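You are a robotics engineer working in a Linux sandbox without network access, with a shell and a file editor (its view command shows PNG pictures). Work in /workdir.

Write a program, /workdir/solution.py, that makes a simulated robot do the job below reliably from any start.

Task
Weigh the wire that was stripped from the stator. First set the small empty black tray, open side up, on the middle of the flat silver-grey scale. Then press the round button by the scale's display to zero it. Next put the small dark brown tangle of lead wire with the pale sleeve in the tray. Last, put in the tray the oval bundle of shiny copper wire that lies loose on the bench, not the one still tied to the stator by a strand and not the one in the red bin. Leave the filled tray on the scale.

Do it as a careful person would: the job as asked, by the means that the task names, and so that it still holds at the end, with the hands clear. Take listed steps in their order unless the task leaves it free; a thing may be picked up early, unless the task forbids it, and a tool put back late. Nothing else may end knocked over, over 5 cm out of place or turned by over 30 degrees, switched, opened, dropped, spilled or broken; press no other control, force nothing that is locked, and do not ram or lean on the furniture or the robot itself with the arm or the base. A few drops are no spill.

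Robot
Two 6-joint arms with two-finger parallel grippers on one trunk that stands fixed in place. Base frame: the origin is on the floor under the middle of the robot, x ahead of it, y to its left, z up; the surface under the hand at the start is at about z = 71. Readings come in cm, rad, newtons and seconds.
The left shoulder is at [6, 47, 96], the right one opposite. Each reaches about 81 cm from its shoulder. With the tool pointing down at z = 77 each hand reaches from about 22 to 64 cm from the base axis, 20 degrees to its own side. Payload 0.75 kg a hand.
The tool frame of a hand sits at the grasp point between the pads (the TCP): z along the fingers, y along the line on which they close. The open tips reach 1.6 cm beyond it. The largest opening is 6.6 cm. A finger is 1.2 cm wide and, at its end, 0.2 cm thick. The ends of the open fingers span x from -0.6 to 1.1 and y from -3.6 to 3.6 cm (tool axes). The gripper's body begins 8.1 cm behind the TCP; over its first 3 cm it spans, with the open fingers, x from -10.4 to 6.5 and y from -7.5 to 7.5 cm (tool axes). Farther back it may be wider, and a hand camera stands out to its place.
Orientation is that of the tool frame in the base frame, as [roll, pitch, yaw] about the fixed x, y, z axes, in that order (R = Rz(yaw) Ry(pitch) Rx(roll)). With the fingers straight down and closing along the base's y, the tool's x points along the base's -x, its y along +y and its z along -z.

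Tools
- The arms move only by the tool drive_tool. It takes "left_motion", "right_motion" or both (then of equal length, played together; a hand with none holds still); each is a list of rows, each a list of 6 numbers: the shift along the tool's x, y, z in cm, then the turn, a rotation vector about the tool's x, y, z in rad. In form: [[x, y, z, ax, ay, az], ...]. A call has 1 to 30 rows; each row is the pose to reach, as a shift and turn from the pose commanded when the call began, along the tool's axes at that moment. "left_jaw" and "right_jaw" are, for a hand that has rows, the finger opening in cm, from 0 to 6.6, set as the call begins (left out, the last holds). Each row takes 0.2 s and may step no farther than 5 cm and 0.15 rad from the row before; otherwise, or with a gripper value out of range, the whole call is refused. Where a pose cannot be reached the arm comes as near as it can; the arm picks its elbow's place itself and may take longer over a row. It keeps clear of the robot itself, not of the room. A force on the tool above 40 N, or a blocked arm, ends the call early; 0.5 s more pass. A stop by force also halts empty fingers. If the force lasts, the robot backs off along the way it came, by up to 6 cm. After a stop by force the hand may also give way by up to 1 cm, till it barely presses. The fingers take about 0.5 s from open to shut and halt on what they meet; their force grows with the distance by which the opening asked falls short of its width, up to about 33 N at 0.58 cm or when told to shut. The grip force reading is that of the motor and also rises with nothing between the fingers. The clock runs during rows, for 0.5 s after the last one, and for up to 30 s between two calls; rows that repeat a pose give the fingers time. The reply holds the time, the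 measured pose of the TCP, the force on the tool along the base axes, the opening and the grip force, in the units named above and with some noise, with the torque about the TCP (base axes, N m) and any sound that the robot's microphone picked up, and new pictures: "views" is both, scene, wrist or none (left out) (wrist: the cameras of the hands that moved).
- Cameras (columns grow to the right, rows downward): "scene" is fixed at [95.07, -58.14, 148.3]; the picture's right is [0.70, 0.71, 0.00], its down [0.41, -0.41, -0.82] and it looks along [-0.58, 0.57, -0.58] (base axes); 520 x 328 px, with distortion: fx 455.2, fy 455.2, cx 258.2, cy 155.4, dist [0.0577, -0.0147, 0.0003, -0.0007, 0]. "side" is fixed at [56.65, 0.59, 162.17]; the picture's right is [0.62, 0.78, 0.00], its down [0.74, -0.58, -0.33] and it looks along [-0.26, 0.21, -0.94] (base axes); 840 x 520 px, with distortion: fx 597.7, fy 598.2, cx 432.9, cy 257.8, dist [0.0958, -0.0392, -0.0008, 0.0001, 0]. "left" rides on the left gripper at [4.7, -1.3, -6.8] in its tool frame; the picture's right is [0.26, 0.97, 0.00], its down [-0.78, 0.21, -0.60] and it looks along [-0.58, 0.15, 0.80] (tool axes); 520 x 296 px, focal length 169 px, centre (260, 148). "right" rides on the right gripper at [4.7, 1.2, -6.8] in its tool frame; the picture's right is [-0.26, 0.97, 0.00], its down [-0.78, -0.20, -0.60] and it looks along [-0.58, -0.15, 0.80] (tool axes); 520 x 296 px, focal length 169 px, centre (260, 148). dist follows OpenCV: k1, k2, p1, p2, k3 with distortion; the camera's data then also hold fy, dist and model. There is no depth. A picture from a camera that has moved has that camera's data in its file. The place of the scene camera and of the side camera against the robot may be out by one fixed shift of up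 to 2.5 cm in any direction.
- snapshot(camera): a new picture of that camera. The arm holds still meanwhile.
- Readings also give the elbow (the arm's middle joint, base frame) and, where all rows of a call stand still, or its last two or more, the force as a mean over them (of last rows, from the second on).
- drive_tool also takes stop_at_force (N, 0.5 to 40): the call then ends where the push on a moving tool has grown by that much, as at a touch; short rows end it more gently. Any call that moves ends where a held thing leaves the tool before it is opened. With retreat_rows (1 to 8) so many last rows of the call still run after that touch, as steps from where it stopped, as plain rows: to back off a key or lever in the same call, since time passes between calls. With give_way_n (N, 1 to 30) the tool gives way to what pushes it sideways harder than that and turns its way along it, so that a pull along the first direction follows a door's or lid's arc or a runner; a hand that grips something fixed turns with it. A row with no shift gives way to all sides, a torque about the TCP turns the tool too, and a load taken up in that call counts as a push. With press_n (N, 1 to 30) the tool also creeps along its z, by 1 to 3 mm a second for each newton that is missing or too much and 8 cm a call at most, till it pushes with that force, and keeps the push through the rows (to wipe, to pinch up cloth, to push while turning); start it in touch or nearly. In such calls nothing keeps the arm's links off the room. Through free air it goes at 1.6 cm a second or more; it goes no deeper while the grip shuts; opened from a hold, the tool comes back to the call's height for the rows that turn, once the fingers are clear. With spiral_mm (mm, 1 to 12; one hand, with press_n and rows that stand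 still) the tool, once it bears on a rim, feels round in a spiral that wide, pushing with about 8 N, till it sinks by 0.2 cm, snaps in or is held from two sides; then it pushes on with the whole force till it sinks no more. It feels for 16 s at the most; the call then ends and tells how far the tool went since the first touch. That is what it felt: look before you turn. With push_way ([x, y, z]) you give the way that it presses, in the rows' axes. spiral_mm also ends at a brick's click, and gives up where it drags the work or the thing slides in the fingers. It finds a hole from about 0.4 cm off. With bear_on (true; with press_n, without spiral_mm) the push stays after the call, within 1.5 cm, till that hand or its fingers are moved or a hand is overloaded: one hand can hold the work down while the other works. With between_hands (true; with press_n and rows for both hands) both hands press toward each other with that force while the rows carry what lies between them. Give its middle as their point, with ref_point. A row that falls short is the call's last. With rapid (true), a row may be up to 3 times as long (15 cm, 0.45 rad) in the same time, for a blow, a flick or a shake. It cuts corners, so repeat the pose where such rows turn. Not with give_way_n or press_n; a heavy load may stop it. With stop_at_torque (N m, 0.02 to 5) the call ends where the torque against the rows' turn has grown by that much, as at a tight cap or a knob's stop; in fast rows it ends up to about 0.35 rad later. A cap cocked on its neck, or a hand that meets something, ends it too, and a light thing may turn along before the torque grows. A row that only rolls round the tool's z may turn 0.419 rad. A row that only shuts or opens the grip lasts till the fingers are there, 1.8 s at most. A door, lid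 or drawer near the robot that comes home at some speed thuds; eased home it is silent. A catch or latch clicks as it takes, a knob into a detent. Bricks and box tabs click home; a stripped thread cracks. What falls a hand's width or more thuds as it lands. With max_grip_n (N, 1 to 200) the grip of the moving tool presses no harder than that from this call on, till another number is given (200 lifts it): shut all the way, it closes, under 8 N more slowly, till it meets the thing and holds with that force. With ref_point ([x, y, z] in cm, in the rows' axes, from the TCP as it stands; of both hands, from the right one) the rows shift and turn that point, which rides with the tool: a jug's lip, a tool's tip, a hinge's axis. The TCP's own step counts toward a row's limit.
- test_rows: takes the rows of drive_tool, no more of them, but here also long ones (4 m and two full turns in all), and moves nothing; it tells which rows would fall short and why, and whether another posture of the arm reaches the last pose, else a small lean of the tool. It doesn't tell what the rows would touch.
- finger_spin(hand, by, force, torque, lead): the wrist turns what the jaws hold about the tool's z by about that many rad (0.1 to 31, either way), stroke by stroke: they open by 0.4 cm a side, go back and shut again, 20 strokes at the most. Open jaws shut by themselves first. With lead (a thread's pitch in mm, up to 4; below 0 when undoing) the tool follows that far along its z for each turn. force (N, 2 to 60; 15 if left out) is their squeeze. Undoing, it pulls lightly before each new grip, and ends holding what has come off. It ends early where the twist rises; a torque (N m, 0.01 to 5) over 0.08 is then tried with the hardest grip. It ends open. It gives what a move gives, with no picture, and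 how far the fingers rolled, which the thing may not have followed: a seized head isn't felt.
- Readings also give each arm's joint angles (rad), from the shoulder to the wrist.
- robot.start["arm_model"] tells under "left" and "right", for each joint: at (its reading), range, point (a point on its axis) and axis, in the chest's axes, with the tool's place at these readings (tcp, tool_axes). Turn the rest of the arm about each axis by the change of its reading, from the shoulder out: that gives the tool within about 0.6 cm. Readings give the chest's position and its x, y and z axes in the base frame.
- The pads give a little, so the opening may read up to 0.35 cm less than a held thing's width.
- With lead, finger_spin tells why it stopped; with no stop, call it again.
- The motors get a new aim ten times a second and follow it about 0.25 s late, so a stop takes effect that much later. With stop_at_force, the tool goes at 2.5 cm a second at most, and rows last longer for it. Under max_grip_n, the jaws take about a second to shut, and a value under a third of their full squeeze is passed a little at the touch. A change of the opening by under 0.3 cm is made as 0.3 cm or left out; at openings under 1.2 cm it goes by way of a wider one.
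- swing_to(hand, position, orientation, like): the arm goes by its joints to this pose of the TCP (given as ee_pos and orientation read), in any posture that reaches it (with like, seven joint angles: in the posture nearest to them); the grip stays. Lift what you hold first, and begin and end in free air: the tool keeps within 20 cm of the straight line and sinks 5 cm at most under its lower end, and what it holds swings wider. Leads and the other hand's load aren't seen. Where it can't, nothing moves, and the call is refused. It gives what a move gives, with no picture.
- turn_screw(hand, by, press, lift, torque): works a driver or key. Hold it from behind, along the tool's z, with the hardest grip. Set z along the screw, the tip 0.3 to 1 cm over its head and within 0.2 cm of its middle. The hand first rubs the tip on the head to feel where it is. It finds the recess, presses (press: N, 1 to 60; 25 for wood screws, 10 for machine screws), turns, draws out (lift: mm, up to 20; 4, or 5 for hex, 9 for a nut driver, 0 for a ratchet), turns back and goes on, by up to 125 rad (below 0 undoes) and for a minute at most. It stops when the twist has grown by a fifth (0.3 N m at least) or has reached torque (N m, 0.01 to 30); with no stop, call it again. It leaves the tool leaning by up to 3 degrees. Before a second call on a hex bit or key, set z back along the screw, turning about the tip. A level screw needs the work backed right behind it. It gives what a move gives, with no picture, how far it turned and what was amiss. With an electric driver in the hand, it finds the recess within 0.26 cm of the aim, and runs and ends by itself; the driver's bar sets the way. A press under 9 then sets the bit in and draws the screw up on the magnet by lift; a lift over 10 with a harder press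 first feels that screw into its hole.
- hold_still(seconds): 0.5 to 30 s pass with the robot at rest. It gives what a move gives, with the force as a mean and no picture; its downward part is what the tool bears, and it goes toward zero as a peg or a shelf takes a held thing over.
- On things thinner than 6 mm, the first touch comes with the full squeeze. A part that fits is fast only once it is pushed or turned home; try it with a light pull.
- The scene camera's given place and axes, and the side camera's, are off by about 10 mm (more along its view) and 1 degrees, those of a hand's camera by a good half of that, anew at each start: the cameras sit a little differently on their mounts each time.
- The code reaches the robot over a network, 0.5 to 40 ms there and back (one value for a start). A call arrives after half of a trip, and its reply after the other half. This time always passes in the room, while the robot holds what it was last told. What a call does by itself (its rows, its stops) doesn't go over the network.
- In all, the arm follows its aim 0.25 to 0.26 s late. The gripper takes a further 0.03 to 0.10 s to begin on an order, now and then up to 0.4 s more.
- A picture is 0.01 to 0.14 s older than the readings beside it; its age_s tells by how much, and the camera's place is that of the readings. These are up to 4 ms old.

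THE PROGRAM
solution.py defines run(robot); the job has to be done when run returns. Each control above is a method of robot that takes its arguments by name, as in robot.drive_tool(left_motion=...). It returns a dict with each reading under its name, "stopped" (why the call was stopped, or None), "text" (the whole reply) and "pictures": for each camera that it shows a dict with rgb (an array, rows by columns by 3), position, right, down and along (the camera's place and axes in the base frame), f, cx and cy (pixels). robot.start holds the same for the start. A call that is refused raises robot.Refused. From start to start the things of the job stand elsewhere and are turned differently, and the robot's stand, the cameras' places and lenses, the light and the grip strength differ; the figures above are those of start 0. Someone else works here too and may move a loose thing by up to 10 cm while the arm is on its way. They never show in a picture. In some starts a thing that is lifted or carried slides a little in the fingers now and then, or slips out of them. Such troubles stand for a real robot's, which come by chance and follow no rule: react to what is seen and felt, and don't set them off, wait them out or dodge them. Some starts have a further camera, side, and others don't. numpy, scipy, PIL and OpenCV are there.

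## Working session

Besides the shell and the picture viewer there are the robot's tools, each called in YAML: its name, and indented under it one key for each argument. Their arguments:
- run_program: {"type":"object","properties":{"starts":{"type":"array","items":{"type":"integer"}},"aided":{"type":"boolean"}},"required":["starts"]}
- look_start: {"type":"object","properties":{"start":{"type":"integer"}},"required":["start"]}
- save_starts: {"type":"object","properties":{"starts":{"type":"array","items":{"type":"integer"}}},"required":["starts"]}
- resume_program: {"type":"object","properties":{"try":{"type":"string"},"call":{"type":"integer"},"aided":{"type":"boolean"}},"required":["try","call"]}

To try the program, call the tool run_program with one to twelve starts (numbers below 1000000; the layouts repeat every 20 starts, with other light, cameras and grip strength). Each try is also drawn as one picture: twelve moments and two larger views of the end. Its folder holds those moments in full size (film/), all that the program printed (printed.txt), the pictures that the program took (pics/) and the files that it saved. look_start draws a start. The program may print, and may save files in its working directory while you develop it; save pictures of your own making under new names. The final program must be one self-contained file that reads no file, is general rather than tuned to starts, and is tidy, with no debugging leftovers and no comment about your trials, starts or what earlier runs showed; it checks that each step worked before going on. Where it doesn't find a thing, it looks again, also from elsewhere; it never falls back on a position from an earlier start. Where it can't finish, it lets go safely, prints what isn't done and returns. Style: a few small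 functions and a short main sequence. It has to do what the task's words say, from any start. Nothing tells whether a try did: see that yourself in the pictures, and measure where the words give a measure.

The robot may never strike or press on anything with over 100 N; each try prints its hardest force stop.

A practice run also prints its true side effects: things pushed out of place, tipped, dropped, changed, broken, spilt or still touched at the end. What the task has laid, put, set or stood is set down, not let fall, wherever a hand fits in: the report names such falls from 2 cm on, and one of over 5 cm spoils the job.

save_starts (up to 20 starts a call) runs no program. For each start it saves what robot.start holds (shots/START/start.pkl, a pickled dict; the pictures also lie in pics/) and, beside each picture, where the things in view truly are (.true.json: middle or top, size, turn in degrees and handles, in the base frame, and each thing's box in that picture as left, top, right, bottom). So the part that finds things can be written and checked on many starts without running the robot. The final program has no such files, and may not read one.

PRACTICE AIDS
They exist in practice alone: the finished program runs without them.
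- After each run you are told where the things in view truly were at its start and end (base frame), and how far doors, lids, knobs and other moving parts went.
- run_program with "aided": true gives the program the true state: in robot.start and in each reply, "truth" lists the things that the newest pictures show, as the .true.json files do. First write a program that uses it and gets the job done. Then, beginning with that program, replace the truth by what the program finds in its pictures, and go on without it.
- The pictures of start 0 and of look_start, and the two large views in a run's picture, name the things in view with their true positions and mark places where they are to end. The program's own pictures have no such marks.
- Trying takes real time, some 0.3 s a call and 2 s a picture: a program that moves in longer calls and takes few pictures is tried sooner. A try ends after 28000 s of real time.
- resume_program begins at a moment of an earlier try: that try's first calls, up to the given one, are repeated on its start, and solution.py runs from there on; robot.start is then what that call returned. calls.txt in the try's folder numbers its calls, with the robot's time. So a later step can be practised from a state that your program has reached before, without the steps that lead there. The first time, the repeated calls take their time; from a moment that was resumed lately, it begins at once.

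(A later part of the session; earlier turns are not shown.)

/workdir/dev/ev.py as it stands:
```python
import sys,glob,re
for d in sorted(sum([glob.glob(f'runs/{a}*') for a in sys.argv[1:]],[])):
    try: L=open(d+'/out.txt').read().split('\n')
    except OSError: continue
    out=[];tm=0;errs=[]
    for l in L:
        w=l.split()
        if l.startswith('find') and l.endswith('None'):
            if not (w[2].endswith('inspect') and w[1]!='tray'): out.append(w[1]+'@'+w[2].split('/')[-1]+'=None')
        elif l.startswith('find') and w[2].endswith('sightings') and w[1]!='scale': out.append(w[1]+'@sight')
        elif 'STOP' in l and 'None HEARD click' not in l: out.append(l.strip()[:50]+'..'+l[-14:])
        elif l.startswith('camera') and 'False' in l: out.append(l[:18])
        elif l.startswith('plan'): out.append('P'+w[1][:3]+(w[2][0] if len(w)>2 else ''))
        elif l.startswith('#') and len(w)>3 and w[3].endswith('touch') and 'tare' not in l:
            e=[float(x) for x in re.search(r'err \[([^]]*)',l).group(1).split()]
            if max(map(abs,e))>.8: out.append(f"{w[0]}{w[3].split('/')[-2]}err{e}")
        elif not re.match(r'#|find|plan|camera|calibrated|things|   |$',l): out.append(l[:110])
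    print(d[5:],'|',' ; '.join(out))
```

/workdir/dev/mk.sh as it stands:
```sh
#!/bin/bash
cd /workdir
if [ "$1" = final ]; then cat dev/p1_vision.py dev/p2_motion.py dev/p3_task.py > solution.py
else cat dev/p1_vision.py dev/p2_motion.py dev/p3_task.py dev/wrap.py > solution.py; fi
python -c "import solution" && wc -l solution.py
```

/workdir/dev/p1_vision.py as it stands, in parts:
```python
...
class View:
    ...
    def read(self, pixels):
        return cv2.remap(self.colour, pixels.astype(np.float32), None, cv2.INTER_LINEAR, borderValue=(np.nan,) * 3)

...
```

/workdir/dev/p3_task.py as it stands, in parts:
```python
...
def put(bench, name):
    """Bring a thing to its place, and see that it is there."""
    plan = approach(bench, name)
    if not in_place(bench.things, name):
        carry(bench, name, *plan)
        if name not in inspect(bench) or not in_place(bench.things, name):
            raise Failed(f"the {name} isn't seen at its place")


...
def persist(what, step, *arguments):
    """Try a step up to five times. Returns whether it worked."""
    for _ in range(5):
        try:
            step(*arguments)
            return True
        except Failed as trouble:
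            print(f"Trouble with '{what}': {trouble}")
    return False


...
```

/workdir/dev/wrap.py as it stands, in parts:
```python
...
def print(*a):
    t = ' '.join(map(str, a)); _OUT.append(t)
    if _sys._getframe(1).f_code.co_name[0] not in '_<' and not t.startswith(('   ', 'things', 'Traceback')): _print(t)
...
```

View /workdir/runs/025_start3005/film.png

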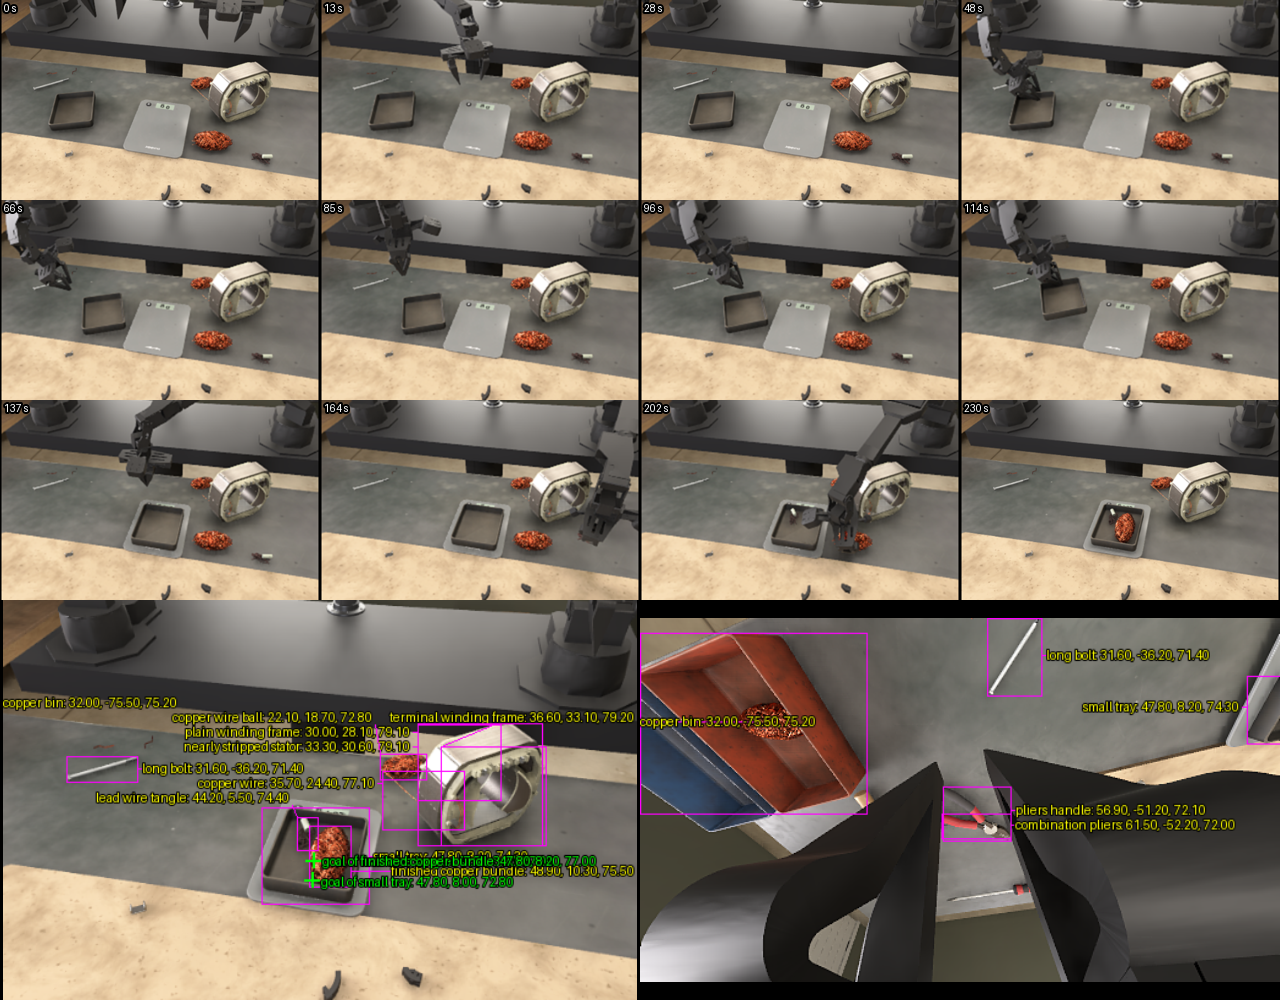

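```bash
cd /workdir; cat > dev/sl.py <<'E'
import glob,re,numpy as np,collections
C=collections.Counter()
for d in sorted(glob.glob('runs/0*/out.txt')):
    if int(d[5:8])<12: continue
    L=open(d).read().split('\n'); cur=None
    for i,l in enumerate(L):
        m=re.match(r'plan (\w+) (\w+) pick \[([^]]*)\] z \[([^]]*)\]',l)
        if m: cur=(m[1],round(float(np.arccos(min(1,-float(m[4].split()[2])))*4))/4)
        m=re.match(r'#\d+ grip 0.0 -> ([\d.]+) ([\d.]+)',l)
        if m and cur and float(m[1])>0.15:
            nxt=L[i+1:i+8]; s=[x for x in nxt if 'held thing left' in x and 'STOP' in x]
            C[cur+('n',)]+=1
            if s: C[cur+('slip',)]+=1; print(d[5:-8],cur,m[1],m[2],[k for k,x in enumerate(nxt) if x is s[0]],s[0][8:50])
for k in sorted(C): print(k,C[k])
E
python dev/sl.py
```

```text
014_start586 ('tray', 0.25) 0.34 28.9 [5] TOP stopped in row 7 (left hand): the held
014_start755 ('tray', 0.5) 0.35 23.3 [0] TOP stopped in row 5 (right hand): the hel
015_start1009 ('tray', 0.5) 0.34 33.3 [0] TOP stopped in row 5 (right hand): the hel
015_start1009 ('tray', 0.5) 0.34 32.7 [1] TOP stopped in row 13 (right hand): the he
015_start1011 ('tray', 0.25) 0.33 33.6 [0] TOP stopped in row 3 (right hand): the hel
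019_start11 ('tray', 0.0) 0.34 33.2 [1] TOP stopped in row 9 (left hand): the held
023_start2004 ('tray', 0.25) 0.34 22.9 [1] TOP stopped in row 8 (right hand): the hel
023_start2008 ('tray', 0.25) 0.34 33.0 [0] TOP stopped in row 6 (right hand): the hel
025_start2013 ('tangle', 0.25) 1.33 33.1 [0] TOP stopped in row 3 (left hand): the held
025_start3005 ('tray', 0.5) 0.34 33.2 [0] TOP stopped in row 6 (right hand): the hel
025_start3005 ('tray', 0.5) 0.34 33.0 [0] TOP stopped in row 6 (right hand): the hel
('bundle', 0.0, 'n') 16
('bundle', 0.25, 'n') 47
('bundle', 0.5, 'n') 12
('bundle', 0.75, 'n') 3
('tangle', 0.25, 'n') 78
('tangle', 0.25, 'slip') 1
('tangle', 0.5, 'n') 1
('tray', 0.0, 'n') 30
('tray', 0.0, 'slip') 1
('tray', 0.25, 'n') 33
('tray', 0.25, 'slip') 4
('tray', 0.5, 'n') 29
('tray', 0.5, 'slip') 5
('tray', 0.75, 'n') 1
```

```bash
cd /workdir; python - <<'E'
p='dev/p3_task.py'; s=open(p).read()
s=s.replace('''Try a step up to five times. Returns whether it worked."""
    for _ in range(5):''','''Try a step up to eight times. Returns whether it worked."""
    for _ in range(8):''')
s=s.replace('''f"the {name} isn't seen at its place")''','''f"the {name} isn't seen at its place yet")''')
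open(p,'w').write(s)
E
dev/mk.sh; cp solution.py dev/solution_026.py; grep -n "eight\|place yet" solution.py
```

```text
1018 solution.py
24:TRAY = np.array([7.5, 6.5, 3.0])  # half length, half width, height
172:        weight = np.clip(drop[np.arange(len(peak)), peak] / 0.1, 0, 1) * visible * (abs(steps[peak]) < reach)
177:        change = least_squares(lambda c: np.r_[weight * misses(c) / (0.15 * reach + 0.2), c / spread],
179:    return change, np.sum((abs(misses(change)) < 1) & (weight > 0.3)) / max(visible.sum(), 0.3 * len(points))
247:def oval(points, eye, half_height):
250:    share = half_height / (eye - middle)[2]
254:    return np.array([*(middle + np.r_[share * slant, -half_height]), np.arctan2(*axes[::-1, 1])]), length, width
287:    area, tint = (np.bincount(labels.ravel(), weights)[labels] * CELL ** 2 for weights in (None, cream.ravel()))
307:    """Whether the display's text is as short as "0 g"; the tray's weight takes twice the width."""
511:def box(half_x, half_y, height, middle=(0, 0, 0)):
512:    return lattice((-half_x, half_x), (-half_y, half_y), (0, height)) + middle
515:def ovoid(half_x, half_y, height):
517:    return np.vstack([0.5 * ring, ring + UP * height / 2, 0.5 * ring + UP * height])
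531:# How a thing is taken: its width in the grip, the opening before, the height of the fingertips over its foot, where
544:def raised(pose, height):
545:    return pose[0] + UP * height, pose[1]
694:        """The height of what a thing at this place lies on. The scale's own pose is that of its deck."""
707:        height = self.support(name, middle) if near or name == "scale" else BENCH
708:        pose = FIND[name](view, np.array([*middle[:2], height]), reach)
709:        if pose is not None and self.support(name, pose) != height:
795:def set_down(bench, hand, pose, height, held):
796:    above = raised(pose, height - pose[0][2])
834:        held, height = cargo(name, thing, pick), pick[0][2] - thing[2] + DECK + HOLDS[name].lift
836:        hand.move(raised(pick, height + 1 - pick[0][2]))  # the arm dips as it sets off sideways
837:        set_down(bench, hand, place, height, held)
840:            set_down(bench, hand, pick, height, held)
878:            raise Failed(f"the {name} isn't seen at its place yet")
933:    """Try a step up to eight times. Returns whether it worked."""
```

run_program:
  starts: [41001,41002,41003,41004,41007,41008,41010,41011,41014,41015,41016,41018]

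```text
start 41001: the program ran to its end; ended at 164 s after 80 calls; force stops 0; side effects: none; picture: runs/026_start41001/film.png
truly, at the start (base frame, cm): small tray middle [41.1, -13.6, 72.5], turned 169.0 degrees; scrap scale pan top [47.8, 8.0, 72.8], turned -90.0 degrees; scrap scale tare button middle [37.4, 2.5, 72.9], slid to -0.0 (shut 0.0, open 0.2); lead wire tangle middle [51.9, 50.2, 72.2], turned -46.0 degrees; finished copper bundle middle [51.0, 24.1, 73.3], turned -91.0 degrees; terminal winding frame middle [36.6, 33.1, 79.2], turned -53.0 degrees; nearly stripped stator middle [33.3, 30.6, 79.1], turned -53.0 degrees; copper wire middle [35.7, 24.3, 77.1]; plain winding frame middle [30.0, 28.1, 79.1], turned -53.0 degrees; scrap scale middle [46.0, 8.0, 71.9], turned -90.0 degrees; copper wire ball middle [22.1, 18.7, 72.8], turned -62.0 degrees; spring clip middle [61.3, -14.2, 72.6], turned -60.0 degrees; broken plastic piece middle [64.4, 23.8, 72.8], turned -80.0 degrees; broken plastic piece middle [67.6, 14.6, 72.8], turned 50.0 degrees; broken plastic piece middle [71.4, 26.1, 72.7], turned 110.0 degrees; long bolt middle [31.6, -36.2, 71.4], turned 132.0 degrees
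truly, at the end (base frame, cm): small tray middle [47.8, 8.1, 74.3], turned -180.0 degrees; scrap scale pan top [47.8, 8.0, 72.8], turned -90.0 degrees; scrap scale tare button middle [37.4, 2.5, 72.9], slid to -0.0 (shut 0.0, open 0.2); lead wire tangle middle [43.3, 4.6, 74.4], turned 141.0 degrees; finished copper bundle middle [49.2, 7.8, 75.5], turned 142.0 degrees; terminal winding frame middle [36.6, 33.1, 79.2], turned -53.0 degrees; nearly stripped stator middle [33.3, 30.6, 79.1], turned -53.0 degrees; plain winding frame middle [30.0, 28.1, 79.1], turned -53.0 degrees; long bolt middle [31.6, -36.2, 71.4], turned 132.0 degrees; copper wire middle [35.7, 24.3, 77.1]; copper lead snip middle [25.1, -39.9, 71.2], turned -70.0 degrees; copper lead snip middle [22.1, -31.8, 71.2], turned 0.0 degrees; pliers handle middle [56.8, -51.2, 72.1], turned to 0.0 degrees (shut 0.0, open 32.0); copper wire ball middle [22.1, 18.7, 72.8], turned -62.0 degrees; copper bin middle [32.0, -75.5, 75.2], turned -90.0 degrees; combination pliers middle [61.5, -52.2, 72.0], turned -138.0 degrees
truly, parts that move: scrap scale tare button slides from 0 (shut) to 2 (open) mm: -0 at the start, -0 to 2 on the way, -0 at the end; pliers handle turns from 0 (shut) to 32 (open) degrees: 0 at the start, 0 to 0 on the way, 0 at the end
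Done.

start 41002: the program ran to its end; ended at 155 s after 82 calls; force stops 0; side effects: none; picture: runs/026_start41002/film.png
truly, at the start (base frame, cm): small tray middle [37.5, -20.6, 72.5], turned -167.0 degrees; scrap scale pan top [42.8, 3.0, 72.8], turned -90.0 degrees; scrap scale tare button middle [32.4, -2.5, 72.9], slid to -0.0 (shut 0.0, open 0.2); lead wire tangle middle [45.0, 41.4, 72.2], turned 34.0 degrees; finished copper bundle middle [42.6, 22.7, 73.3], turned 100.0 degrees; terminal winding frame middle [31.6, 28.1, 79.2], turned -53.0 degrees; nearly stripped stator middle [28.3, 25.6, 79.1], turned -53.0 degrees; plain winding frame middle [25.0, 23.1, 79.1], turned -53.0 degrees; copper wire middle [30.7, 19.3, 77.1]; scrap scale middle [41.0, 3.0, 71.9], turned -90.0 degrees; broken plastic piece middle [59.4, 18.8, 72.8], turned -80.0 degrees; spring clip middle [56.3, -19.2, 72.6], turned -60.0 degrees; copper wire ball middle [17.1, 13.7, 72.8], turned -62.0 degrees; broken plastic piece middle [66.4, 21.1, 72.7], turned 110.0 degrees; broken plastic piece middle [62.6, 9.6, 72.8], turned 50.0 degrees; broken plastic piece middle [67.2, 31.6, 72.6], turned -70.0 degrees
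truly, at the end (base frame, cm): small tray middle [43.0, 2.8, 74.3], turned 89.0 degrees; scrap scale pan top [42.8, 3.0, 72.8], turned -90.0 degrees; scrap scale tare button middle [32.4, -2.5, 72.9], slid to -0.0 (shut 0.0, open 0.2); lead wire tangle middle [46.1, 5.6, 74.4], turned -92.0 degrees; finished copper bundle middle [42.9, 0.6, 75.5], turned -175.0 degrees; terminal winding frame middle [31.6, 28.1, 79.2], turned -53.0 degrees; nearly stripped stator middle [28.3, 25.6, 79.1], turned -53.0 degrees; plain winding frame middle [25.0, 23.1, 79.1], turned -53.0 degrees; long bolt middle [26.6, -41.2, 71.4], turned 132.0 degrees; copper wire middle [30.7, 19.3, 77.1]; copper lead snip middle [17.1, -36.8, 71.2], turned 0.0 degrees; pliers handle middle [51.8, -56.2, 72.1], turned to 0.0 degrees (shut 0.0, open 32.0); combination pliers middle [56.5, -57.2, 72.0], turned -138.0 degrees
truly, parts that move: scrap scale tare button slides from 0 (shut) to 2 (open) mm: -0 at the start, -0 to 2 on the way, -0 at the end; pliers handle turns from 0 (shut) to 32 (open) degrees: 0 at the start, 0 to 0 on the way, 0 at the end
Done.

start 41003: the program ran to its end; ended at 155 s after 82 calls; force stops 0; side effects: none; picture: runs/026_start41003/film.png
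truly, at the start (base frame, cm): small tray middle [39.3, -20.4, 72.5], turned -83.0 degrees; scrap scale pan top [47.8, 8.0, 72.8], turned -90.0 degrees; scrap scale tare button middle [37.4, 2.5, 72.9], slid to -0.0 (shut 0.0, open 0.2); lead wire tangle middle [49.9, 38.0, 72.2], turned 148.0 degrees; finished copper bundle middle [48.1, 26.5, 73.3], turned -91.0 degrees; terminal winding frame middle [36.6, 33.1, 79.2], turned -53.0 degrees; copper wire middle [35.7, 24.3, 77.1]; nearly stripped stator middle [33.3, 30.6, 79.1], turned -53.0 degrees; plain winding frame middle [30.0, 28.1, 79.1], turned -53.0 degrees; broken plastic piece middle [64.4, 23.8, 72.8], turned -80.0 degrees; scrap scale middle [46.0, 8.0, 71.9], turned -90.0 degrees; broken plastic piece middle [71.4, 26.1, 72.7], turned 110.0 degrees; broken plastic piece middle [67.6, 14.6, 72.8], turned 50.0 degrees; broken plastic piece middle [72.2, 36.6, 72.6], turned -70.0 degrees; copper wire ball middle [22.1, 18.7, 72.8], turned -62.0 degrees; broken plastic piece middle [73.9, 20.0, 72.9], turned -10.0 degrees
truly, at the end (base frame, cm): small tray middle [48.3, 8.5, 74.3], turned -1.0 degrees; scrap scale pan top [47.8, 8.0, 72.8], turned -90.0 degrees; scrap scale tare button middle [37.4, 2.5, 72.9], slid to -0.0 (shut 0.0, open 0.2); lead wire tangle middle [43.4, 4.8, 74.4], turned -170.0 degrees; finished copper bundle middle [49.6, 7.2, 75.5], turned 47.0 degrees; terminal winding frame middle [36.6, 33.1, 79.2], turned -53.0 degrees; nearly stripped stator middle [33.3, 30.6, 79.1], turned -53.0 degrees; plain winding frame middle [30.0, 28.1, 79.1], turned -53.0 degrees; long bolt middle [31.6, -36.2, 71.4], turned 132.0 degrees; copper wire middle [35.7, 24.3, 77.1]; copper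 lead snip middle [25.1, -39.9, 71.2], turned -70.0 degrees; copper lead snip middle [22.1, -31.8, 71.2], turned 0.0 degrees; pliers handle middle [56.8, -51.2, 72.1], turned to 0.0 degrees (shut 0.0, open 32.0); copper wire ball middle [22.1, 18.7, 72.8], turned -62.0 degrees; copper bin middle [32.0, -75.5, 75.2], turned -90.0 degrees; combination pliers middle [61.5, -52.2, 72.0], turned -138.0 degrees
truly, parts that move: scrap scale tare button slides from 0 (shut) to 2 (open) mm: -0 at the start, -0 to 2 on the way, -0 at the end; pliers handle turns from 0 (shut) to 32 (open) degrees: 0 at the start, 0 to 0 on the way, 0 at the end
Done.

start 41004: the program ran to its end; ended at 153 s after 80 calls; force stops 0; side effects: none; picture: runs/026_start41004/film.png
truly, at the start (base frame, cm): small tray middle [44.5, -17.4, 72.5], turned -91.0 degrees; scrap scale pan top [47.8, 3.0, 72.8], turned -90.0 degrees; scrap scale tare button middle [37.4, -2.5, 72.9], slid to -0.0 (shut 0.0, open 0.2); lead wire tangle middle [46.9, 35.7, 72.2], turned 149.0 degrees; finished copper bundle middle [50.0, 21.5, 73.3], turned 92.0 degrees; plain winding frame middle [30.0, 23.1, 79.1], turned -53.0 degrees; nearly stripped stator middle [33.3, 25.6, 79.1], turned -53.0 degrees; terminal winding frame middle [36.6, 28.1, 79.2], turned -53.0 degrees; copper wire middle [35.7, 19.3, 77.1]; copper wire ball middle [22.1, 13.7, 72.8], turned -62.0 degrees; scrap scale middle [46.0, 3.0, 71.9], turned -90.0 degrees; copper lead snip middle [22.1, -36.8, 71.2], turned 0.0 degrees; spring clip middle [61.3, -19.2, 72.6], turned -60.0 degrees; long bolt middle [31.6, -41.2, 71.4], turned 132.0 degrees
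truly, at the end (base frame, cm): small tray middle [48.5, 3.1, 74.3], turned -89.0 degrees; scrap scale pan top [47.8, 3.0, 72.8], turned -90.0 degrees; scrap scale tare button middle [37.4, -2.5, 72.9], slid to -0.0 (shut 0.0, open 0.2); lead wire tangle middle [45.9, -0.9, 74.4], turned -174.0 degrees; finished copper bundle middle [47.4, 4.8, 75.5], turned -134.0 degrees; terminal winding frame middle [36.6, 28.1, 79.2], turned -53.0 degrees; nearly stripped stator middle [33.3, 25.6, 79.1], turned -53.0 degrees; long bolt middle [31.6, -41.2, 71.4], turned 132.0 degrees; plain winding frame middle [30.0, 23.1, 79.1], turned -53.0 degrees; copper lead snip middle [25.1, -44.9, 71.2], turned -70.0 degrees; copper lead snip middle [22.1, -36.8, 71.2], turned 0.0 degrees; copper wire middle [35.7, 19.3, 77.1]; pliers handle middle [56.8, -56.2, 72.1], turned to 0.0 degrees (shut 0.0, open 32.0); combination pliers middle [61.5, -57.2, 72.0], turned -138.0 degrees; copper wire ball middle [22.1, 13.7, 72.8], turned -62.0 degrees
truly, parts that move: scrap scale tare button slides from 0 (shut) to 2 (open) mm: -0 at the start, -0 to 2 on the way, -0 at the end; pliers handle turns from 0 (shut) to 32 (open) degrees: 0 at the start, 0 to 0 on the way, 0 at the end
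Trouble with 'put the tangle in the tray': the tangle isn't seen at its place yet
Done.

start 41007: the program ran to its end; ended at 171 s after 82 calls; force stops 0; side effects: none; picture: runs/026_start41007/film.png
truly, at the start (base frame, cm): small tray middle [31.1, -17.2, 72.5], turned 82.0 degrees; scrap scale pan top [42.8, 3.0, 72.8], turned -90.0 degrees; scrap scale tare button middle [32.4, -2.5, 72.9], slid to -0.0 (shut 0.0, open 0.2); lead wire tangle middle [45.6, 33.5, 72.2], turned 126.0 degrees; finished copper bundle middle [46.0, 20.0, 73.3], turned 0.0 degrees; terminal winding frame middle [31.6, 28.1, 79.2], turned -53.0 degrees; nearly stripped stator middle [28.3, 25.6, 79.1], turned -53.0 degrees; copper wire middle [30.7, 19.4, 77.1]; plain winding frame middle [25.0, 23.1, 79.1], turned -53.0 degrees; scrap scale middle [41.0, 3.0, 71.9], turned -90.0 degrees; copper wire ball middle [17.1, 13.7, 72.8], turned -62.0 degrees; broken plastic piece middle [59.4, 18.8, 72.8], turned -80.0 degrees; broken plastic piece middle [62.6, 9.6, 72.8], turned 50.0 degrees; broken plastic piece middle [66.4, 21.1, 72.7], turned 110.0 degrees; spring clip middle [56.3, -19.2, 72.6], turned -60.0 degrees; plywood board middle [62.6, 2.3, 71.6], turned -89.0 degrees
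truly, at the end (base frame, cm): small tray middle [43.0, 3.4, 74.3], turned -89.0 degrees; scrap scale pan top [42.8, 3.0, 72.8], turned -90.0 degrees; scrap scale tare button middle [32.4, -2.5, 72.9], slid to -0.0 (shut 0.0, open 0.2); lead wire tangle middle [45.7, 6.5, 74.4], turned 87.0 degrees; finished copper bundle middle [41.6, 1.6, 75.5], turned 136.0 degrees; terminal winding frame middle [31.6, 28.1, 79.2], turned -53.0 degrees; nearly stripped stator middle [28.3, 25.6, 79.1], turned -53.0 degrees; long bolt middle [26.6, -41.2, 71.4], turned 132.0 degrees; plain winding frame middle [25.0, 23.1, 79.1], turned -53.0 degrees; copper lead snip middle [20.1, -44.9, 71.2], turned -70.0 degrees; copper wire middle [30.7, 19.4, 77.1]; copper lead snip middle [17.1, -36.8, 71.2], turned 0.0 degrees; pliers handle middle [51.9, -56.2, 72.1], turned to 0.0 degrees (shut 0.0, open 32.0); combination pliers middle [56.5, -57.2, 72.0], turned -138.0 degrees
truly, parts that move: scrap scale tare button slides from 0 (shut) to 2 (open) mm: -0 at the start, -0 to 2 on the way, -0 at the end; pliers handle turns from 0 (shut) to 32 (open) degrees: 0 at the start, 0 to 0 on the way, 0 at the end
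Done.

start 41008: the program ran to its end; ended at 184 s after 83 calls; force stops 0; side effects: none; picture: runs/026_start41008/film.png
truly, at the start (base frame, cm): small tray middle [37.3, -14.2, 72.5], turned -120.0 degrees; scrap scale pan top [42.8, 8.0, 72.8], turned -90.0 degrees; scrap scale tare button middle [32.4, 2.5, 72.9], slid to -0.0 (shut 0.0, open 0.2); lead wire tangle middle [41.0, 44.3, 72.2], turned 77.0 degrees; finished copper bundle middle [42.7, 27.4, 73.3], turned -76.0 degrees; terminal winding frame middle [31.6, 33.1, 79.2], turned -53.0 degrees; nearly stripped stator middle [28.3, 30.6, 79.1], turned -53.0 degrees; plain winding frame middle [25.0, 28.1, 79.1], turned -53.0 degrees; copper wire middle [30.7, 24.4, 77.1]; scrap scale middle [41.0, 8.0, 71.9], turned -90.0 degrees; broken plastic piece middle [59.4, 23.8, 72.8], turned -80.0 degrees; broken plastic piece middle [67.2, 36.6, 72.6], turned -70.0 degrees; copper wire ball middle [17.1, 18.7, 72.8], turned -62.0 degrees; broken plastic piece middle [66.4, 26.1, 72.7], turned 110.0 degrees; connector housing middle [69.5, 46.0, 73.5], turned -86.0 degrees; spring clip middle [56.3, -14.2, 72.6], turned -60.0 degrees
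truly, at the end (base frame, cm): small tray middle [43.7, 8.0, 74.3], turned 90.0 degrees; scrap scale pan top [42.8, 8.0, 72.8], turned -90.0 degrees; scrap scale tare button middle [32.4, 2.5, 72.9], slid to -0.0 (shut 0.0, open 0.2); lead wire tangle middle [47.0, 12.8, 74.4], turned -148.0 degrees; finished copper bundle middle [44.4, 6.5, 75.5], turned 54.0 degrees; terminal winding frame middle [31.6, 33.1, 79.2], turned -53.0 degrees; nearly stripped stator middle [28.3, 30.6, 79.1], turned -53.0 degrees; plain winding frame middle [25.0, 28.1, 79.1], turned -53.0 degrees; copper wire middle [30.7, 24.4, 77.1]; long bolt middle [26.6, -36.2, 71.4], turned 132.0 degrees; copper lead snip middle [20.1, -39.9, 71.2], turned -70.0 degrees; pliers handle middle [51.9, -51.2, 72.1], turned to 0.0 degrees (shut 0.0, open 32.0); combination pliers middle [56.5, -52.2, 72.0], turned -138.0 degrees; copper wire ball middle [17.1, 18.7, 72.8], turned -62.0 degrees; copper bin middle [27.0, -75.5, 75.2], turned -90.0 degrees; finished copper bundle middle [25.0, -76.0, 73.7], turned -105.0 degrees
truly, parts that move: scrap scale tare button slides from 0 (shut) to 2 (open) mm: -0 at the start, -0 to 2 on the way, -0 at the end; pliers handle turns from 0 (shut) to 32 (open) degrees: 0 at the start, 0 to 0 on the way, 0 at the end
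Done.

start 41010: the program ran to its end; ended at 166 s after 82 calls; force stops 0; side effects: none; picture: runs/026_start41010/film.png
truly, at the start (base frame, cm): small tray middle [38.0, -23.5, 72.5], turned -120.0 degrees; scrap scale pan top [42.8, -2.0, 72.8], turned -90.0 degrees; scrap scale tare button middle [32.4, -7.5, 72.9], slid to -0.0 (shut 0.0, open 0.2); lead wire tangle middle [43.7, 35.8, 72.2], turned -141.0 degrees; finished copper bundle middle [44.6, 17.1, 73.3], turned -88.0 degrees; terminal winding frame middle [31.6, 23.1, 79.2], turned -53.0 degrees; copper wire middle [30.7, 14.3, 77.1]; nearly stripped stator middle [28.3, 20.6, 79.1], turned -53.0 degrees; plain winding frame middle [25.0, 18.1, 79.1], turned -53.0 degrees; scrap scale middle [41.0, -2.0, 71.9], turned -90.0 degrees; copper wire ball middle [17.1, 8.7, 72.8], turned -62.0 degrees; spring clip middle [56.3, -24.2, 72.6], turned -60.0 degrees; broken plastic piece middle [59.4, 13.8, 72.8], turned -80.0 degrees; long bolt middle [26.6, -46.2, 71.4], turned 132.0 degrees; broken plastic piece middle [62.6, 4.6, 72.8], turned 50.0 degrees; plywood board middle [62.6, -2.7, 71.6], turned -89.0 degrees
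truly, at the end (base frame, cm): small tray middle [42.9, -1.8, 74.3], turned -91.0 degrees; scrap scale pan top [42.8, -2.0, 72.8], turned -90.0 degrees; scrap scale tare button middle [32.4, -7.5, 72.9], slid to -0.0 (shut 0.0, open 0.2); lead wire tangle middle [45.6, 1.2, 74.4], turned 88.0 degrees; finished copper bundle middle [41.3, -4.6, 75.5], turned -48.0 degrees; long bolt middle [26.6, -46.2, 71.4], turned 132.0 degrees; terminal winding frame middle [31.6, 23.1, 79.2], turned -53.0 degrees; nearly stripped stator middle [28.3, 20.6, 79.1], turned -53.0 degrees; plain winding frame middle [25.0, 18.1, 79.1], turned -53.0 degrees; pliers handle middle [51.8, -61.2, 72.1], turned to 0.0 degrees (shut 0.0, open 32.0); copper wire middle [30.7, 14.3, 77.1]; combination pliers middle [56.5, -62.2, 72.0], turned -138.0 degrees; spring clip middle [56.3, -24.2, 72.6], turned -60.0 degrees
truly, parts that move: scrap scale tare button slides from 0 (shut) to 2 (open) mm: -0 at the start, -0 to 2 on the way, -0 at the end; pliers handle turns from 0 (shut) to 32 (open) degrees: 0 at the start, 0 to 0 on the way, 0 at the end
Done.

start 41011: the program ran to its end; ended at 168 s after 90 calls; force stops 0; side effects: none; picture: runs/026_start41011/film.png
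truly, at the start (base frame, cm): small tray middle [41.5, -12.7, 72.5], turned -79.0 degrees; scrap scale pan top [42.8, 8.0, 72.8], turned -90.0 degrees; scrap scale tare button middle [32.4, 2.5, 72.9], slid to -0.0 (shut 0.0, open 0.2); lead wire tangle middle [46.1, 43.7, 72.2], turned -147.0 degrees; finished copper bundle middle [44.7, 26.2, 73.3], turned -64.0 degrees; terminal winding frame middle [31.6, 33.1, 79.2], turned -53.0 degrees; nearly stripped stator middle [28.3, 30.6, 79.1], turned -53.0 degrees; copper wire middle [30.7, 24.3, 77.1]; plain winding frame middle [25.0, 28.1, 79.1], turned -53.0 degrees; scrap scale middle [41.0, 8.0, 71.9], turned -90.0 degrees; broken plastic piece middle [59.4, 23.8, 72.8], turned -80.0 degrees; spring clip middle [56.3, -14.2, 72.6], turned -60.0 degrees; copper wire ball middle [17.1, 18.7, 72.8], turned -62.0 degrees; broken plastic piece middle [66.4, 26.1, 72.7], turned 110.0 degrees; broken plastic piece middle [62.6, 14.6, 72.8], turned 50.0 degrees; broken plastic piece middle [67.2, 36.6, 72.6], turned -70.0 degrees
truly, at the end (base frame, cm): small tray middle [42.9, 7.9, 74.3], turned -90.0 degrees; scrap scale pan top [42.8, 8.0, 72.8], turned -90.0 degrees; scrap scale tare button middle [32.4, 2.5, 72.9], slid to -0.0 (shut 0.0, open 0.2); lead wire tangle middle [39.5, 12.2, 74.4], turned 133.0 degrees; finished copper bundle middle [42.7, 5.9, 75.5], turned 43.0 degrees; terminal winding frame middle [31.6, 33.1, 79.2], turned -53.0 degrees; nearly stripped stator middle [28.3, 30.6, 79.1], turned -53.0 degrees; plain winding frame middle [25.0, 28.1, 79.1], turned -53.0 degrees; copper wire middle [30.7, 24.3, 77.1]; long bolt middle [26.6, -36.2, 71.4], turned 132.0 degrees; pliers handle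 middle [51.8, -51.2, 72.1], turned to 0.0 degrees (shut 0.0, open 32.0); combination pliers middle [56.5, -52.2, 72.0], turned -138.0 degrees; copper wire ball middle [17.1, 18.7, 72.8], turned -62.0 degrees; copper bin middle [27.0, -75.5, 75.2], turned -90.0 degrees; finished copper bundle middle [25.0, -76.0, 73.7], turned -105.0 degrees; broken plastic piece middle [59.4, 23.8, 72.8], turned -80.0 degrees
truly, parts that move: scrap scale tare button slides from 0 (shut) to 2 (open) mm: -0 at the start, -0 to 2 on the way, -0 at the end; pliers handle turns from 0 (shut) to 32 (open) degrees: 0 at the start, 0 to 0 on the way, 0 at the end
Trouble with 'set the tray on the scale': stopped in row 6 (right hand): the held thing left the tool; the commanded pose is now the measured one
Done.

start 41014: the program ran to its end; ended at 152 s after 78 calls; force stops 0; side effects: none; picture: runs/026_start41014/film.png
truly, at the start (base frame, cm): small tray middle [41.2, -19.2, 72.5], turned 103.0 degrees; scrap scale pan top [42.8, 8.0, 72.8], turned -90.0 degrees; scrap scale tare button middle [32.4, 2.5, 72.9], slid to -0.0 (shut 0.0, open 0.2); lead wire tangle middle [45.2, 43.6, 72.2], turned -170.0 degrees; finished copper bundle middle [43.3, 27.7, 73.3], turned -89.0 degrees; terminal winding frame middle [31.6, 33.1, 79.2], turned -53.0 degrees; nearly stripped stator middle [28.3, 30.6, 79.1], turned -53.0 degrees; copper wire middle [30.7, 24.3, 77.1]; plain winding frame middle [25.0, 28.1, 79.1], turned -53.0 degrees; scrap scale middle [41.0, 8.0, 71.9], turned -90.0 degrees; copper wire ball middle [17.1, 18.7, 72.8], turned -62.0 degrees; broken plastic piece middle [59.4, 23.8, 72.8], turned -80.0 degrees; spring clip middle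 [56.3, -14.2, 72.6], turned -60.0 degrees; broken plastic piece middle [62.6, 14.6, 72.8], turned 50.0 degrees; copper lead snip middle [17.1, -31.8, 71.2], turned 0.0 degrees; broken plastic piece middle [66.4, 26.1, 72.7], turned 110.0 degrees
truly, at the end (base frame, cm): small tray middle [42.9, 8.3, 74.3], turned 89.0 degrees; scrap scale pan top [42.8, 8.0, 72.8], turned -90.0 degrees; scrap scale tare button middle [32.4, 2.5, 72.9], slid to -0.0 (shut 0.0, open 0.2); lead wire tangle middle [39.6, 12.7, 74.4], turned 136.0 degrees; finished copper bundle middle [43.5, 7.5, 75.5], turned 46.0 degrees; terminal winding frame middle [31.6, 33.1, 79.2], turned -53.0 degrees; nearly stripped stator middle [28.3, 30.6, 79.1], turned -53.0 degrees; plain winding frame middle [25.0, 28.1, 79.1], turned -53.0 degrees; copper wire middle [30.7, 24.3, 77.1]; long bolt middle [26.6, -36.2, 71.4], turned 132.0 degrees; copper lead snip middle [20.1, -39.9, 71.2], turned -70.0 degrees; pliers handle middle [51.8, -51.2, 72.1], turned to 0.0 degrees (shut 0.0, open 32.0); copper lead snip middle [17.1, -31.8, 71.2], turned 0.0 degrees; combination pliers middle [56.5, -52.2, 72.0], turned -138.0 degrees; copper wire ball middle [17.1, 18.7, 72.8], turned -62.0 degrees; copper bin middle [27.0, -75.5, 75.2], turned -90.0 degrees
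truly, parts that move: scrap scale tare button slides from 0 (shut) to 2 (open) mm: -0 at the start, -0 to 2 on the way, -0 at the end; pliers handle turns from 0 (shut) to 32 (open) degrees: 0 at the start, 0 to 0 on the way, 0 at the end
Done.

start 41015: the program ran to its end; ended at 164 s after 89 calls; force stops 0; side effects: none; picture: runs/026_start41015/film.png
truly, at the start (base frame, cm): small tray middle [36.7, -16.0, 72.5], turned -101.0 degrees; scrap scale pan top [47.8, 8.0, 72.8], turned -90.0 degrees; scrap scale tare button middle [37.4, 2.5, 72.9], slid to -0.0 (shut 0.0, open 0.2); lead wire tangle middle [50.3, 37.6, 72.2], turned -92.0 degrees; finished copper bundle middle [51.0, 25.0, 73.3], turned 0.0 degrees; terminal winding frame middle [36.6, 33.1, 79.2], turned -53.0 degrees; nearly stripped stator middle [33.3, 30.6, 79.1], turned -53.0 degrees; plain winding frame middle [30.0, 28.1, 79.1], turned -53.0 degrees; copper wire middle [35.7, 24.3, 77.1]; scrap scale middle [46.0, 8.0, 71.9], turned -90.0 degrees; spring clip middle [61.3, -14.2, 72.6], turned -60.0 degrees; broken plastic piece middle [64.4, 23.8, 72.8], turned -80.0 degrees; long bolt middle [31.6, -36.2, 71.4], turned 132.0 degrees; copper lead snip middle [22.1, -31.8, 71.2], turned 0.0 degrees; broken plastic piece middle [72.2, 36.6, 72.6], turned -70.0 degrees; broken plastic piece middle [71.4, 26.1, 72.7], turned 110.0 degrees
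truly, at the end (base frame, cm): small tray middle [47.8, 8.8, 74.3], turned 0.0 degrees; scrap scale pan top [47.8, 8.0, 72.8], turned -90.0 degrees; scrap scale tare button middle [37.4, 2.5, 72.9], slid to -0.0 (shut 0.0, open 0.2); lead wire tangle middle [44.1, 5.6, 74.4], turned 176.0 degrees; finished copper bundle middle [47.7, 10.1, 75.5], turned -44.0 degrees; terminal winding frame middle [36.6, 33.1, 79.2], turned -53.0 degrees; nearly stripped stator middle [33.3, 30.6, 79.1], turned -53.0 degrees; plain winding frame middle [30.0, 28.1, 79.1], turned -53.0 degrees; long bolt middle [31.6, -36.2, 71.4], turned 132.0 degrees; copper wire middle [35.7, 24.3, 77.1]; copper lead snip middle [25.1, -39.9, 71.2], turned -70.0 degrees; copper lead snip middle [22.1, -31.8, 71.2], turned 0.0 degrees; pliers handle middle [56.8, -51.2, 72.1], turned to 0.0 degrees (shut 0.0, open 32.0); copper wire ball middle [22.1, 18.7, 72.8], turned -62.0 degrees; copper bin middle [32.0, -75.5, 75.2], turned -90.0 degrees; combination pliers middle [61.5, -52.2, 72.0], turned -138.0 degrees
truly, parts that move: scrap scale tare button slides from 0 (shut) to 2 (open) mm: -0 at the start, -0 to 2 on the way, -0 at the end; pliers handle turns from 0 (shut) to 32 (open) degrees: 0 at the start, 0 to 0 on the way, 0 at the end
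Trouble with 'set the tray on the scale': the grip missed the tray
Done.

start 41016: the program ran to its end; ended at 184 s after 85 calls; force stops 0; side effects: none; picture: runs/026_start41016/film.png
truly, at the start (base frame, cm): small tray middle [31.7, -19.2, 72.5], turned 113.0 degrees; scrap scale pan top [42.8, 3.0, 72.8], turned -90.0 degrees; scrap scale tare button middle [32.4, -2.5, 72.9], slid to -0.0 (shut 0.0, open 0.2); lead wire tangle middle [45.4, 27.5, 72.2], turned 103.0 degrees; finished copper bundle middle [46.0, 20.0, 73.3], turned 0.0 degrees; copper wire middle [30.7, 19.4, 77.1]; plain winding frame middle [25.0, 23.1, 79.1], turned -53.0 degrees; nearly stripped stator middle [28.3, 25.6, 79.1], turned -53.0 degrees; terminal winding frame middle [31.6, 28.1, 79.2], turned -53.0 degrees; spring clip middle [56.3, -19.2, 72.6], turned -60.0 degrees; scrap scale middle [41.0, 3.0, 71.9], turned -90.0 degrees; copper wire ball middle [17.1, 13.7, 72.8], turned -62.0 degrees; plywood board middle [62.6, 2.3, 71.6], turned -89.0 degrees; long bolt middle [26.6, -41.2, 71.4], turned 132.0 degrees; copper lead snip middle [17.1, -36.8, 71.2], turned 0.0 degrees; broken plastic piece middle [62.6, 9.6, 72.8], turned 50.0 degrees
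truly, at the end (base frame, cm): small tray middle [42.8, 3.1, 74.3], turned 91.0 degrees; scrap scale pan top [42.8, 3.0, 72.8], turned -90.0 degrees; scrap scale tare button middle [32.4, -2.5, 72.9], slid to -0.0 (shut 0.0, open 0.2); lead wire tangle middle [46.4, 7.8, 74.4], turned -92.0 degrees; finished copper bundle middle [43.3, 3.0, 75.5], turned 138.0 degrees; terminal winding frame middle [31.6, 28.1, 79.2], turned -53.0 degrees; nearly stripped stator middle [28.3, 25.6, 79.1], turned -53.0 degrees; long bolt middle [26.6, -41.2, 71.4], turned 132.0 degrees; plain winding frame middle [25.0, 23.1, 79.1], turned -53.0 degrees; copper lead snip middle [20.1, -44.9, 71.2], turned -70.0 degrees; copper wire middle [30.7, 19.4, 77.1]; copper lead snip middle [17.1, -36.8, 71.2], turned 0.0 degrees; pliers handle middle [51.9, -56.2, 72.1], turned to 0.0 degrees (shut 0.0, open 32.0); combination pliers middle [56.5, -57.2, 72.0], turned -138.0 degrees
truly, parts that move: scrap scale tare button slides from 0 (shut) to 2 (open) mm: -0 at the start, -0 to 2 on the way, -0 at the end; pliers handle turns from 0 (shut) to 32 (open) degrees: 0 at the start, 0 to 0 on the way, 0 at the end
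Done.

start 41018: the program ran to its end; ended at 198 s after 92 calls; force stops 1, the hardest at 40 N; side effects: none; picture: runs/026_start41018/film.png
truly, at the start (base frame, cm): small tray middle [35.2, -23.4, 72.5], turned -104.0 degrees; scrap scale pan top [42.8, 3.0, 72.8], turned -90.0 degrees; scrap scale tare button middle [32.4, -2.5, 72.9], slid to -0.0 (shut 0.0, open 0.2); lead wire tangle middle [45.2, 27.5, 72.2], turned 134.0 degrees; finished copper bundle middle [46.0, 20.0, 73.3], turned 0.0 degrees; terminal winding frame middle [31.6, 28.1, 79.2], turned -53.0 degrees; copper wire middle [30.7, 19.3, 77.1]; nearly stripped stator middle [28.3, 25.6, 79.1], turned -53.0 degrees; plain winding frame middle [25.0, 23.1, 79.1], turned -53.0 degrees; scrap scale middle [41.0, 3.0, 71.9], turned -90.0 degrees; broken plastic piece middle [59.4, 18.8, 72.8], turned -80.0 degrees; spring clip middle [56.3, -19.2, 72.6], turned -60.0 degrees; copper wire ball middle [17.1, 13.7, 72.8], turned -62.0 degrees; broken plastic piece middle [62.6, 9.6, 72.8], turned 50.0 degrees; broken plastic piece middle [66.4, 21.1, 72.7], turned 110.0 degrees; long bolt middle [26.6, -41.2, 71.4], turned 132.0 degrees
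truly, at the end (base frame, cm): small tray middle [43.1, 3.0, 74.3], turned 89.0 degrees; scrap scale pan top [42.8, 3.0, 72.8], turned -90.0 degrees; scrap scale tare button middle [32.4, -2.5, 72.9], slid to -0.0 (shut 0.0, open 0.2); lead wire tangle middle [45.8, 7.2, 74.4], turned -1.0 degrees; finished copper bundle middle [43.2, 2.2, 75.5], turned -180.0 degrees; terminal winding frame middle [31.6, 28.1, 79.2], turned -53.0 degrees; nearly stripped stator middle [28.3, 25.6, 79.1], turned -53.0 degrees; long bolt middle [26.6, -41.2, 71.4], turned 132.0 degrees; plain winding frame middle [25.0, 23.1, 79.1], turned -53.0 degrees; copper lead snip middle [20.1, -44.9, 71.2], turned -70.0 degrees; copper wire middle [30.7, 19.3, 77.1]; copper lead snip middle [17.1, -36.8, 71.2], turned 0.0 degrees; pliers handle middle [51.8, -56.2, 72.1], turned to 0.0 degrees (shut 0.0, open 32.0); combination pliers middle [56.5, -57.2, 72.0], turned -138.0 degrees
truly, parts that move: scrap scale tare button slides from 0 (shut) to 2 (open) mm: -0 at the start, -0 to 2 on the way, -0 at the end; pliers handle turns from 0 (shut) to 32 (open) degrees: 0 at the start, 0 to 0 on the way, 0 at the end
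Trouble with 'set the tray on the scale': stopped in row 9 (right hand): the force on the tool passed its limit at 40 N (the readings are from after the stop); the commanded pose is now the measured one
Done.
```

```bash
cd /workdir; python dev/ev.py 026 | cut -c1-330; grep -n "carry\|plan\|find tray\|STOP\|grip\|calibrated" runs/026_start41018/out.txt | head -32 | cut -c1-190; grep -n "find tangle\|plan tangle" runs/026_start41004/out.txt | cut -c1-200
```

```text
026_start41001 | Ptrar ; Ptanl ; Pbunl ; Done.
026_start41002 | Ptrar ; Ptanl ; Ptanl ; Pbunl ; Done.
026_start41003 | Ptrar ; Ptanl ; Pbunl ; bundle@close_look=None ; Done.
026_start41004 | Ptrar ; Ptanl ; Trouble with 'put the tangle in the tray': the tangle isn't seen at its place yet ; Ptanl ; Pbunl ; Done.
026_start41007 | Ptrar ; Ptanl ; Pbunl ; Done.
026_start41008 | Ptrar ; Ptanl ; Pbunl ; Pbunl ; Done.
026_start41010 | Ptrar ; Ptrar ; Ptanl ; Pbunl ; #70takeerr[0.45, 0.45, 0.96] ; #76set_downerr[0.16, -0.43, 1.07] ; Done.
026_start41011 | Ptrar ; Ptrar ; #29 STOP stopped in row 6 (right hand): the held t..one HEARD None ; Trouble with 'set the tray on the scale': stopped in row 6 (right hand): the held thing left the tool; the com ; Ptrar ; Ptanl ; Pbunl ; Done.
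026_start41014 | Ptrar ; Ptanl ; Pbunl ; Done.
026_start41015 | Ptrar ; Trouble with 'set the tray on the scale': the grip missed the tray ; Ptrar ; Ptrar ; Ptanl ; Pbunl ; Done.
026_start41016 | Ptrar ; Ptanl ; tangle@close_look=None ; Pbunl ; Done.
026_start41018 | Ptrar ; #23 STOP stopped in row 9 (right hand): the force ..one HEARD None ; Trouble with 'set the tray on the scale': stopped in row 9 (right hand): the force on the tool passed its limi ; Ptrar ; Ptrar ; Ptanl ; Pbunl ; #87set_downerr[0.08, -0.31, 0.85] ; Done.
5:calibrated right [ 2.1  -0.69  0.17] [ 0.92  1.97 -3.62] mount [ 0.48 -0.47  0.29 -0.    0.    0.  ] 2
7:calibrated right [ 2.19 -0.42  0.49] [-0.22  2.25 -3.38] mount [ 0.49 -0.46  0.3  -0.    0.    0.  ] 3
10:calibrated left [2.29 0.28 0.27] [-0.41  2.79  6.03] mount [-0.98  0.57  0.59 -0.   -0.01 -0.  ] 2
12:calibrated left [2.16 0.32 0.2 ] [-0.33  2.44  7.  ] mount [-0.98  0.56  0.6  -0.01 -0.01 -0.  ] 3
15:find tray persist/survey [ 37.79 -23.5   71.    76.43]
20:plan tray right pick [ 36.49 -30.71  73.52] z [ 0.  0. -1.] x [-0.97  0.23  0.  ] place [45.38 -4.34 75.32] z [ 0.  0. -1.] x [-1.   -0.01  0.  ]
23:find tray persist/put/approach/close_look [ 37.4  -23.89  71.    76.5 ]
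24:#21 grip 3.6 -> 3.59 0.0
25:#22 t41 r persist/put/carry/travel 6 to [ 36.11 -31.1   78.52] err [0.06 0.25 0.14] deg [ 0.2  0.1 -0.3] F [1.3 2.5 6.1] gap 3.59
26:   #23 STOP stopped in row 9 (right hand): the force on the tool passed its limit at 40 N (the readings are from after the stop); the commanded pose is now the measured one HEARD None
27:#24 grip 4.79 -> 4.81 0.4
28:#25 t47 r persist/put/carry/let_go/move 6 to [ 37.43 -30.3   82.91] err [-0.17 -0.04 -0.12] deg [-0.2  0.5 -0. ] F [-1.1  0.3 -9.4] gap 4.81
30:plan tray right pick [ 37.62 -30.21  73.52] z [ 0.  0. -1.] x [-0.97  0.23  0.  ] place [45.38 -4.34 75.32] z [ 0.  0. -1.] x [-1.   -0.01  0.  ]
32:#27 grip 6.6 -> 6.59 0.0
33:find tray persist/put/approach/close_look [ 33.48 -21.21  71.    78.47]
34:plan tray right pick [ 35.35 -14.13  73.52] z [ 0.  0. -1.] x [-0.98  0.2   0.  ] place [44.54 -4.35 75.32] z [ 0.  0. -1.] x [1.   0.01 0.  ]
36:find tray persist/put/approach/close_look [ 33.56 -21.03  71.    78.42]
37:#31 grip 3.6 -> 3.59 0.1
38:#32 t57 r persist/put/carry/travel 6 to [ 35.44 -13.95  78.52] err [-0.04  0.15 -0.27] deg [ 0.2  0.1 -0.2] F [ -7.5 -10.6   3.7] gap 3.59
39:#33 t59 r persist/put/carry/take/touch 8 to [ 35.44 -13.95  73.52] err [-0.11 -0.   -0.03] deg [-0.1  0.2  0.1] F [-6.7 -9.7  5.1] gap 3.59
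40:#34 t60 r persist/put/carry/take/touch 1 to [ 35.44 -13.95  73.79] err [-0.15 -0.09 -0.17] deg [-0.3  0.4  0.1] F [ 5.3  8.6 -9. ] gap 3.59
41:#35 grip 0.0 -> 0.34 32.8
42:#36 t64 r persist/put/carry/move 5 to [ 35.44 -13.95  79.46] err [-0.19  0.07 -0.28] deg [-0.2  0.4  0.1] F [ 0.5  2.3 -9.6] gap 0.34
43:#38 t74 r persist/put/carry/set_down/travel 42 to [44.54 -4.35 78.46] err [ 0.09 -0.28 -0.06] deg [-0.3  0.1  0.1] F [-6.9 -8.3  1.5] gap 0.34
44:#39 t76 r persist/put/carry/set_down/touch 5 to [44.54 -4.35 75.36] err [0.14 0.08 0.08] deg [-0.  -0.   0.1] F [-0.7 -2.3  4.8] gap 0.34
45:#40 grip 2.0 -> 2.03 0.1
46:#41 t79 r persist/put/carry/let_go/move 6 to [44.66 -4.18 82.42] err [ 0.03 -0.09 -0.42] deg [-0.2  0.1 -0. ] F [ 0.6  0.1 -8. ] gap 2.03
50:find tray persist/put/inspect [45.22  3.33 72.8  90.96]
55:#48 grip 6.6 -> 6.57 0.1
57:#50 grip 0.0 -> 0.0 26.1
60:   #53 STOP None HEARD click
65:#57 grip 6.6 -> 6.59 0.1
16:find tangle persist/survey [ 46.39  37.04  71.   148.38]
38:find tangle persist/put/inspect None
52:plan tangle left pick [46.64 37.14 73.26] z [ 0.11 -0.29 -0.95] x [-0.85  0.47 -0.24] place [45.04  1.85 75.44] z [ 0.25 -0.19 -0.95] x [-0.97 -0.04 -0.24]
55:find tangle persist/put/approach/close_look [ 46.24  37.1   71.   142.8 ]
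72:find tangle persist/put/inspect None
75:plan tangle left pick [45.32  1.78 75.44] z [ 0.25 -0.19 -0.95] x [-0.97 -0.04 -0.24] place [44.26  1.61 75.44] z [ 0.25 -0.19 -0.95] x [-0.97 -0.05 -0.24]
77:find tangle persist/put/approach/close_look [ 44.52   1.21  73.18 173.41]
95:find tangle persist/put/inspect None
```

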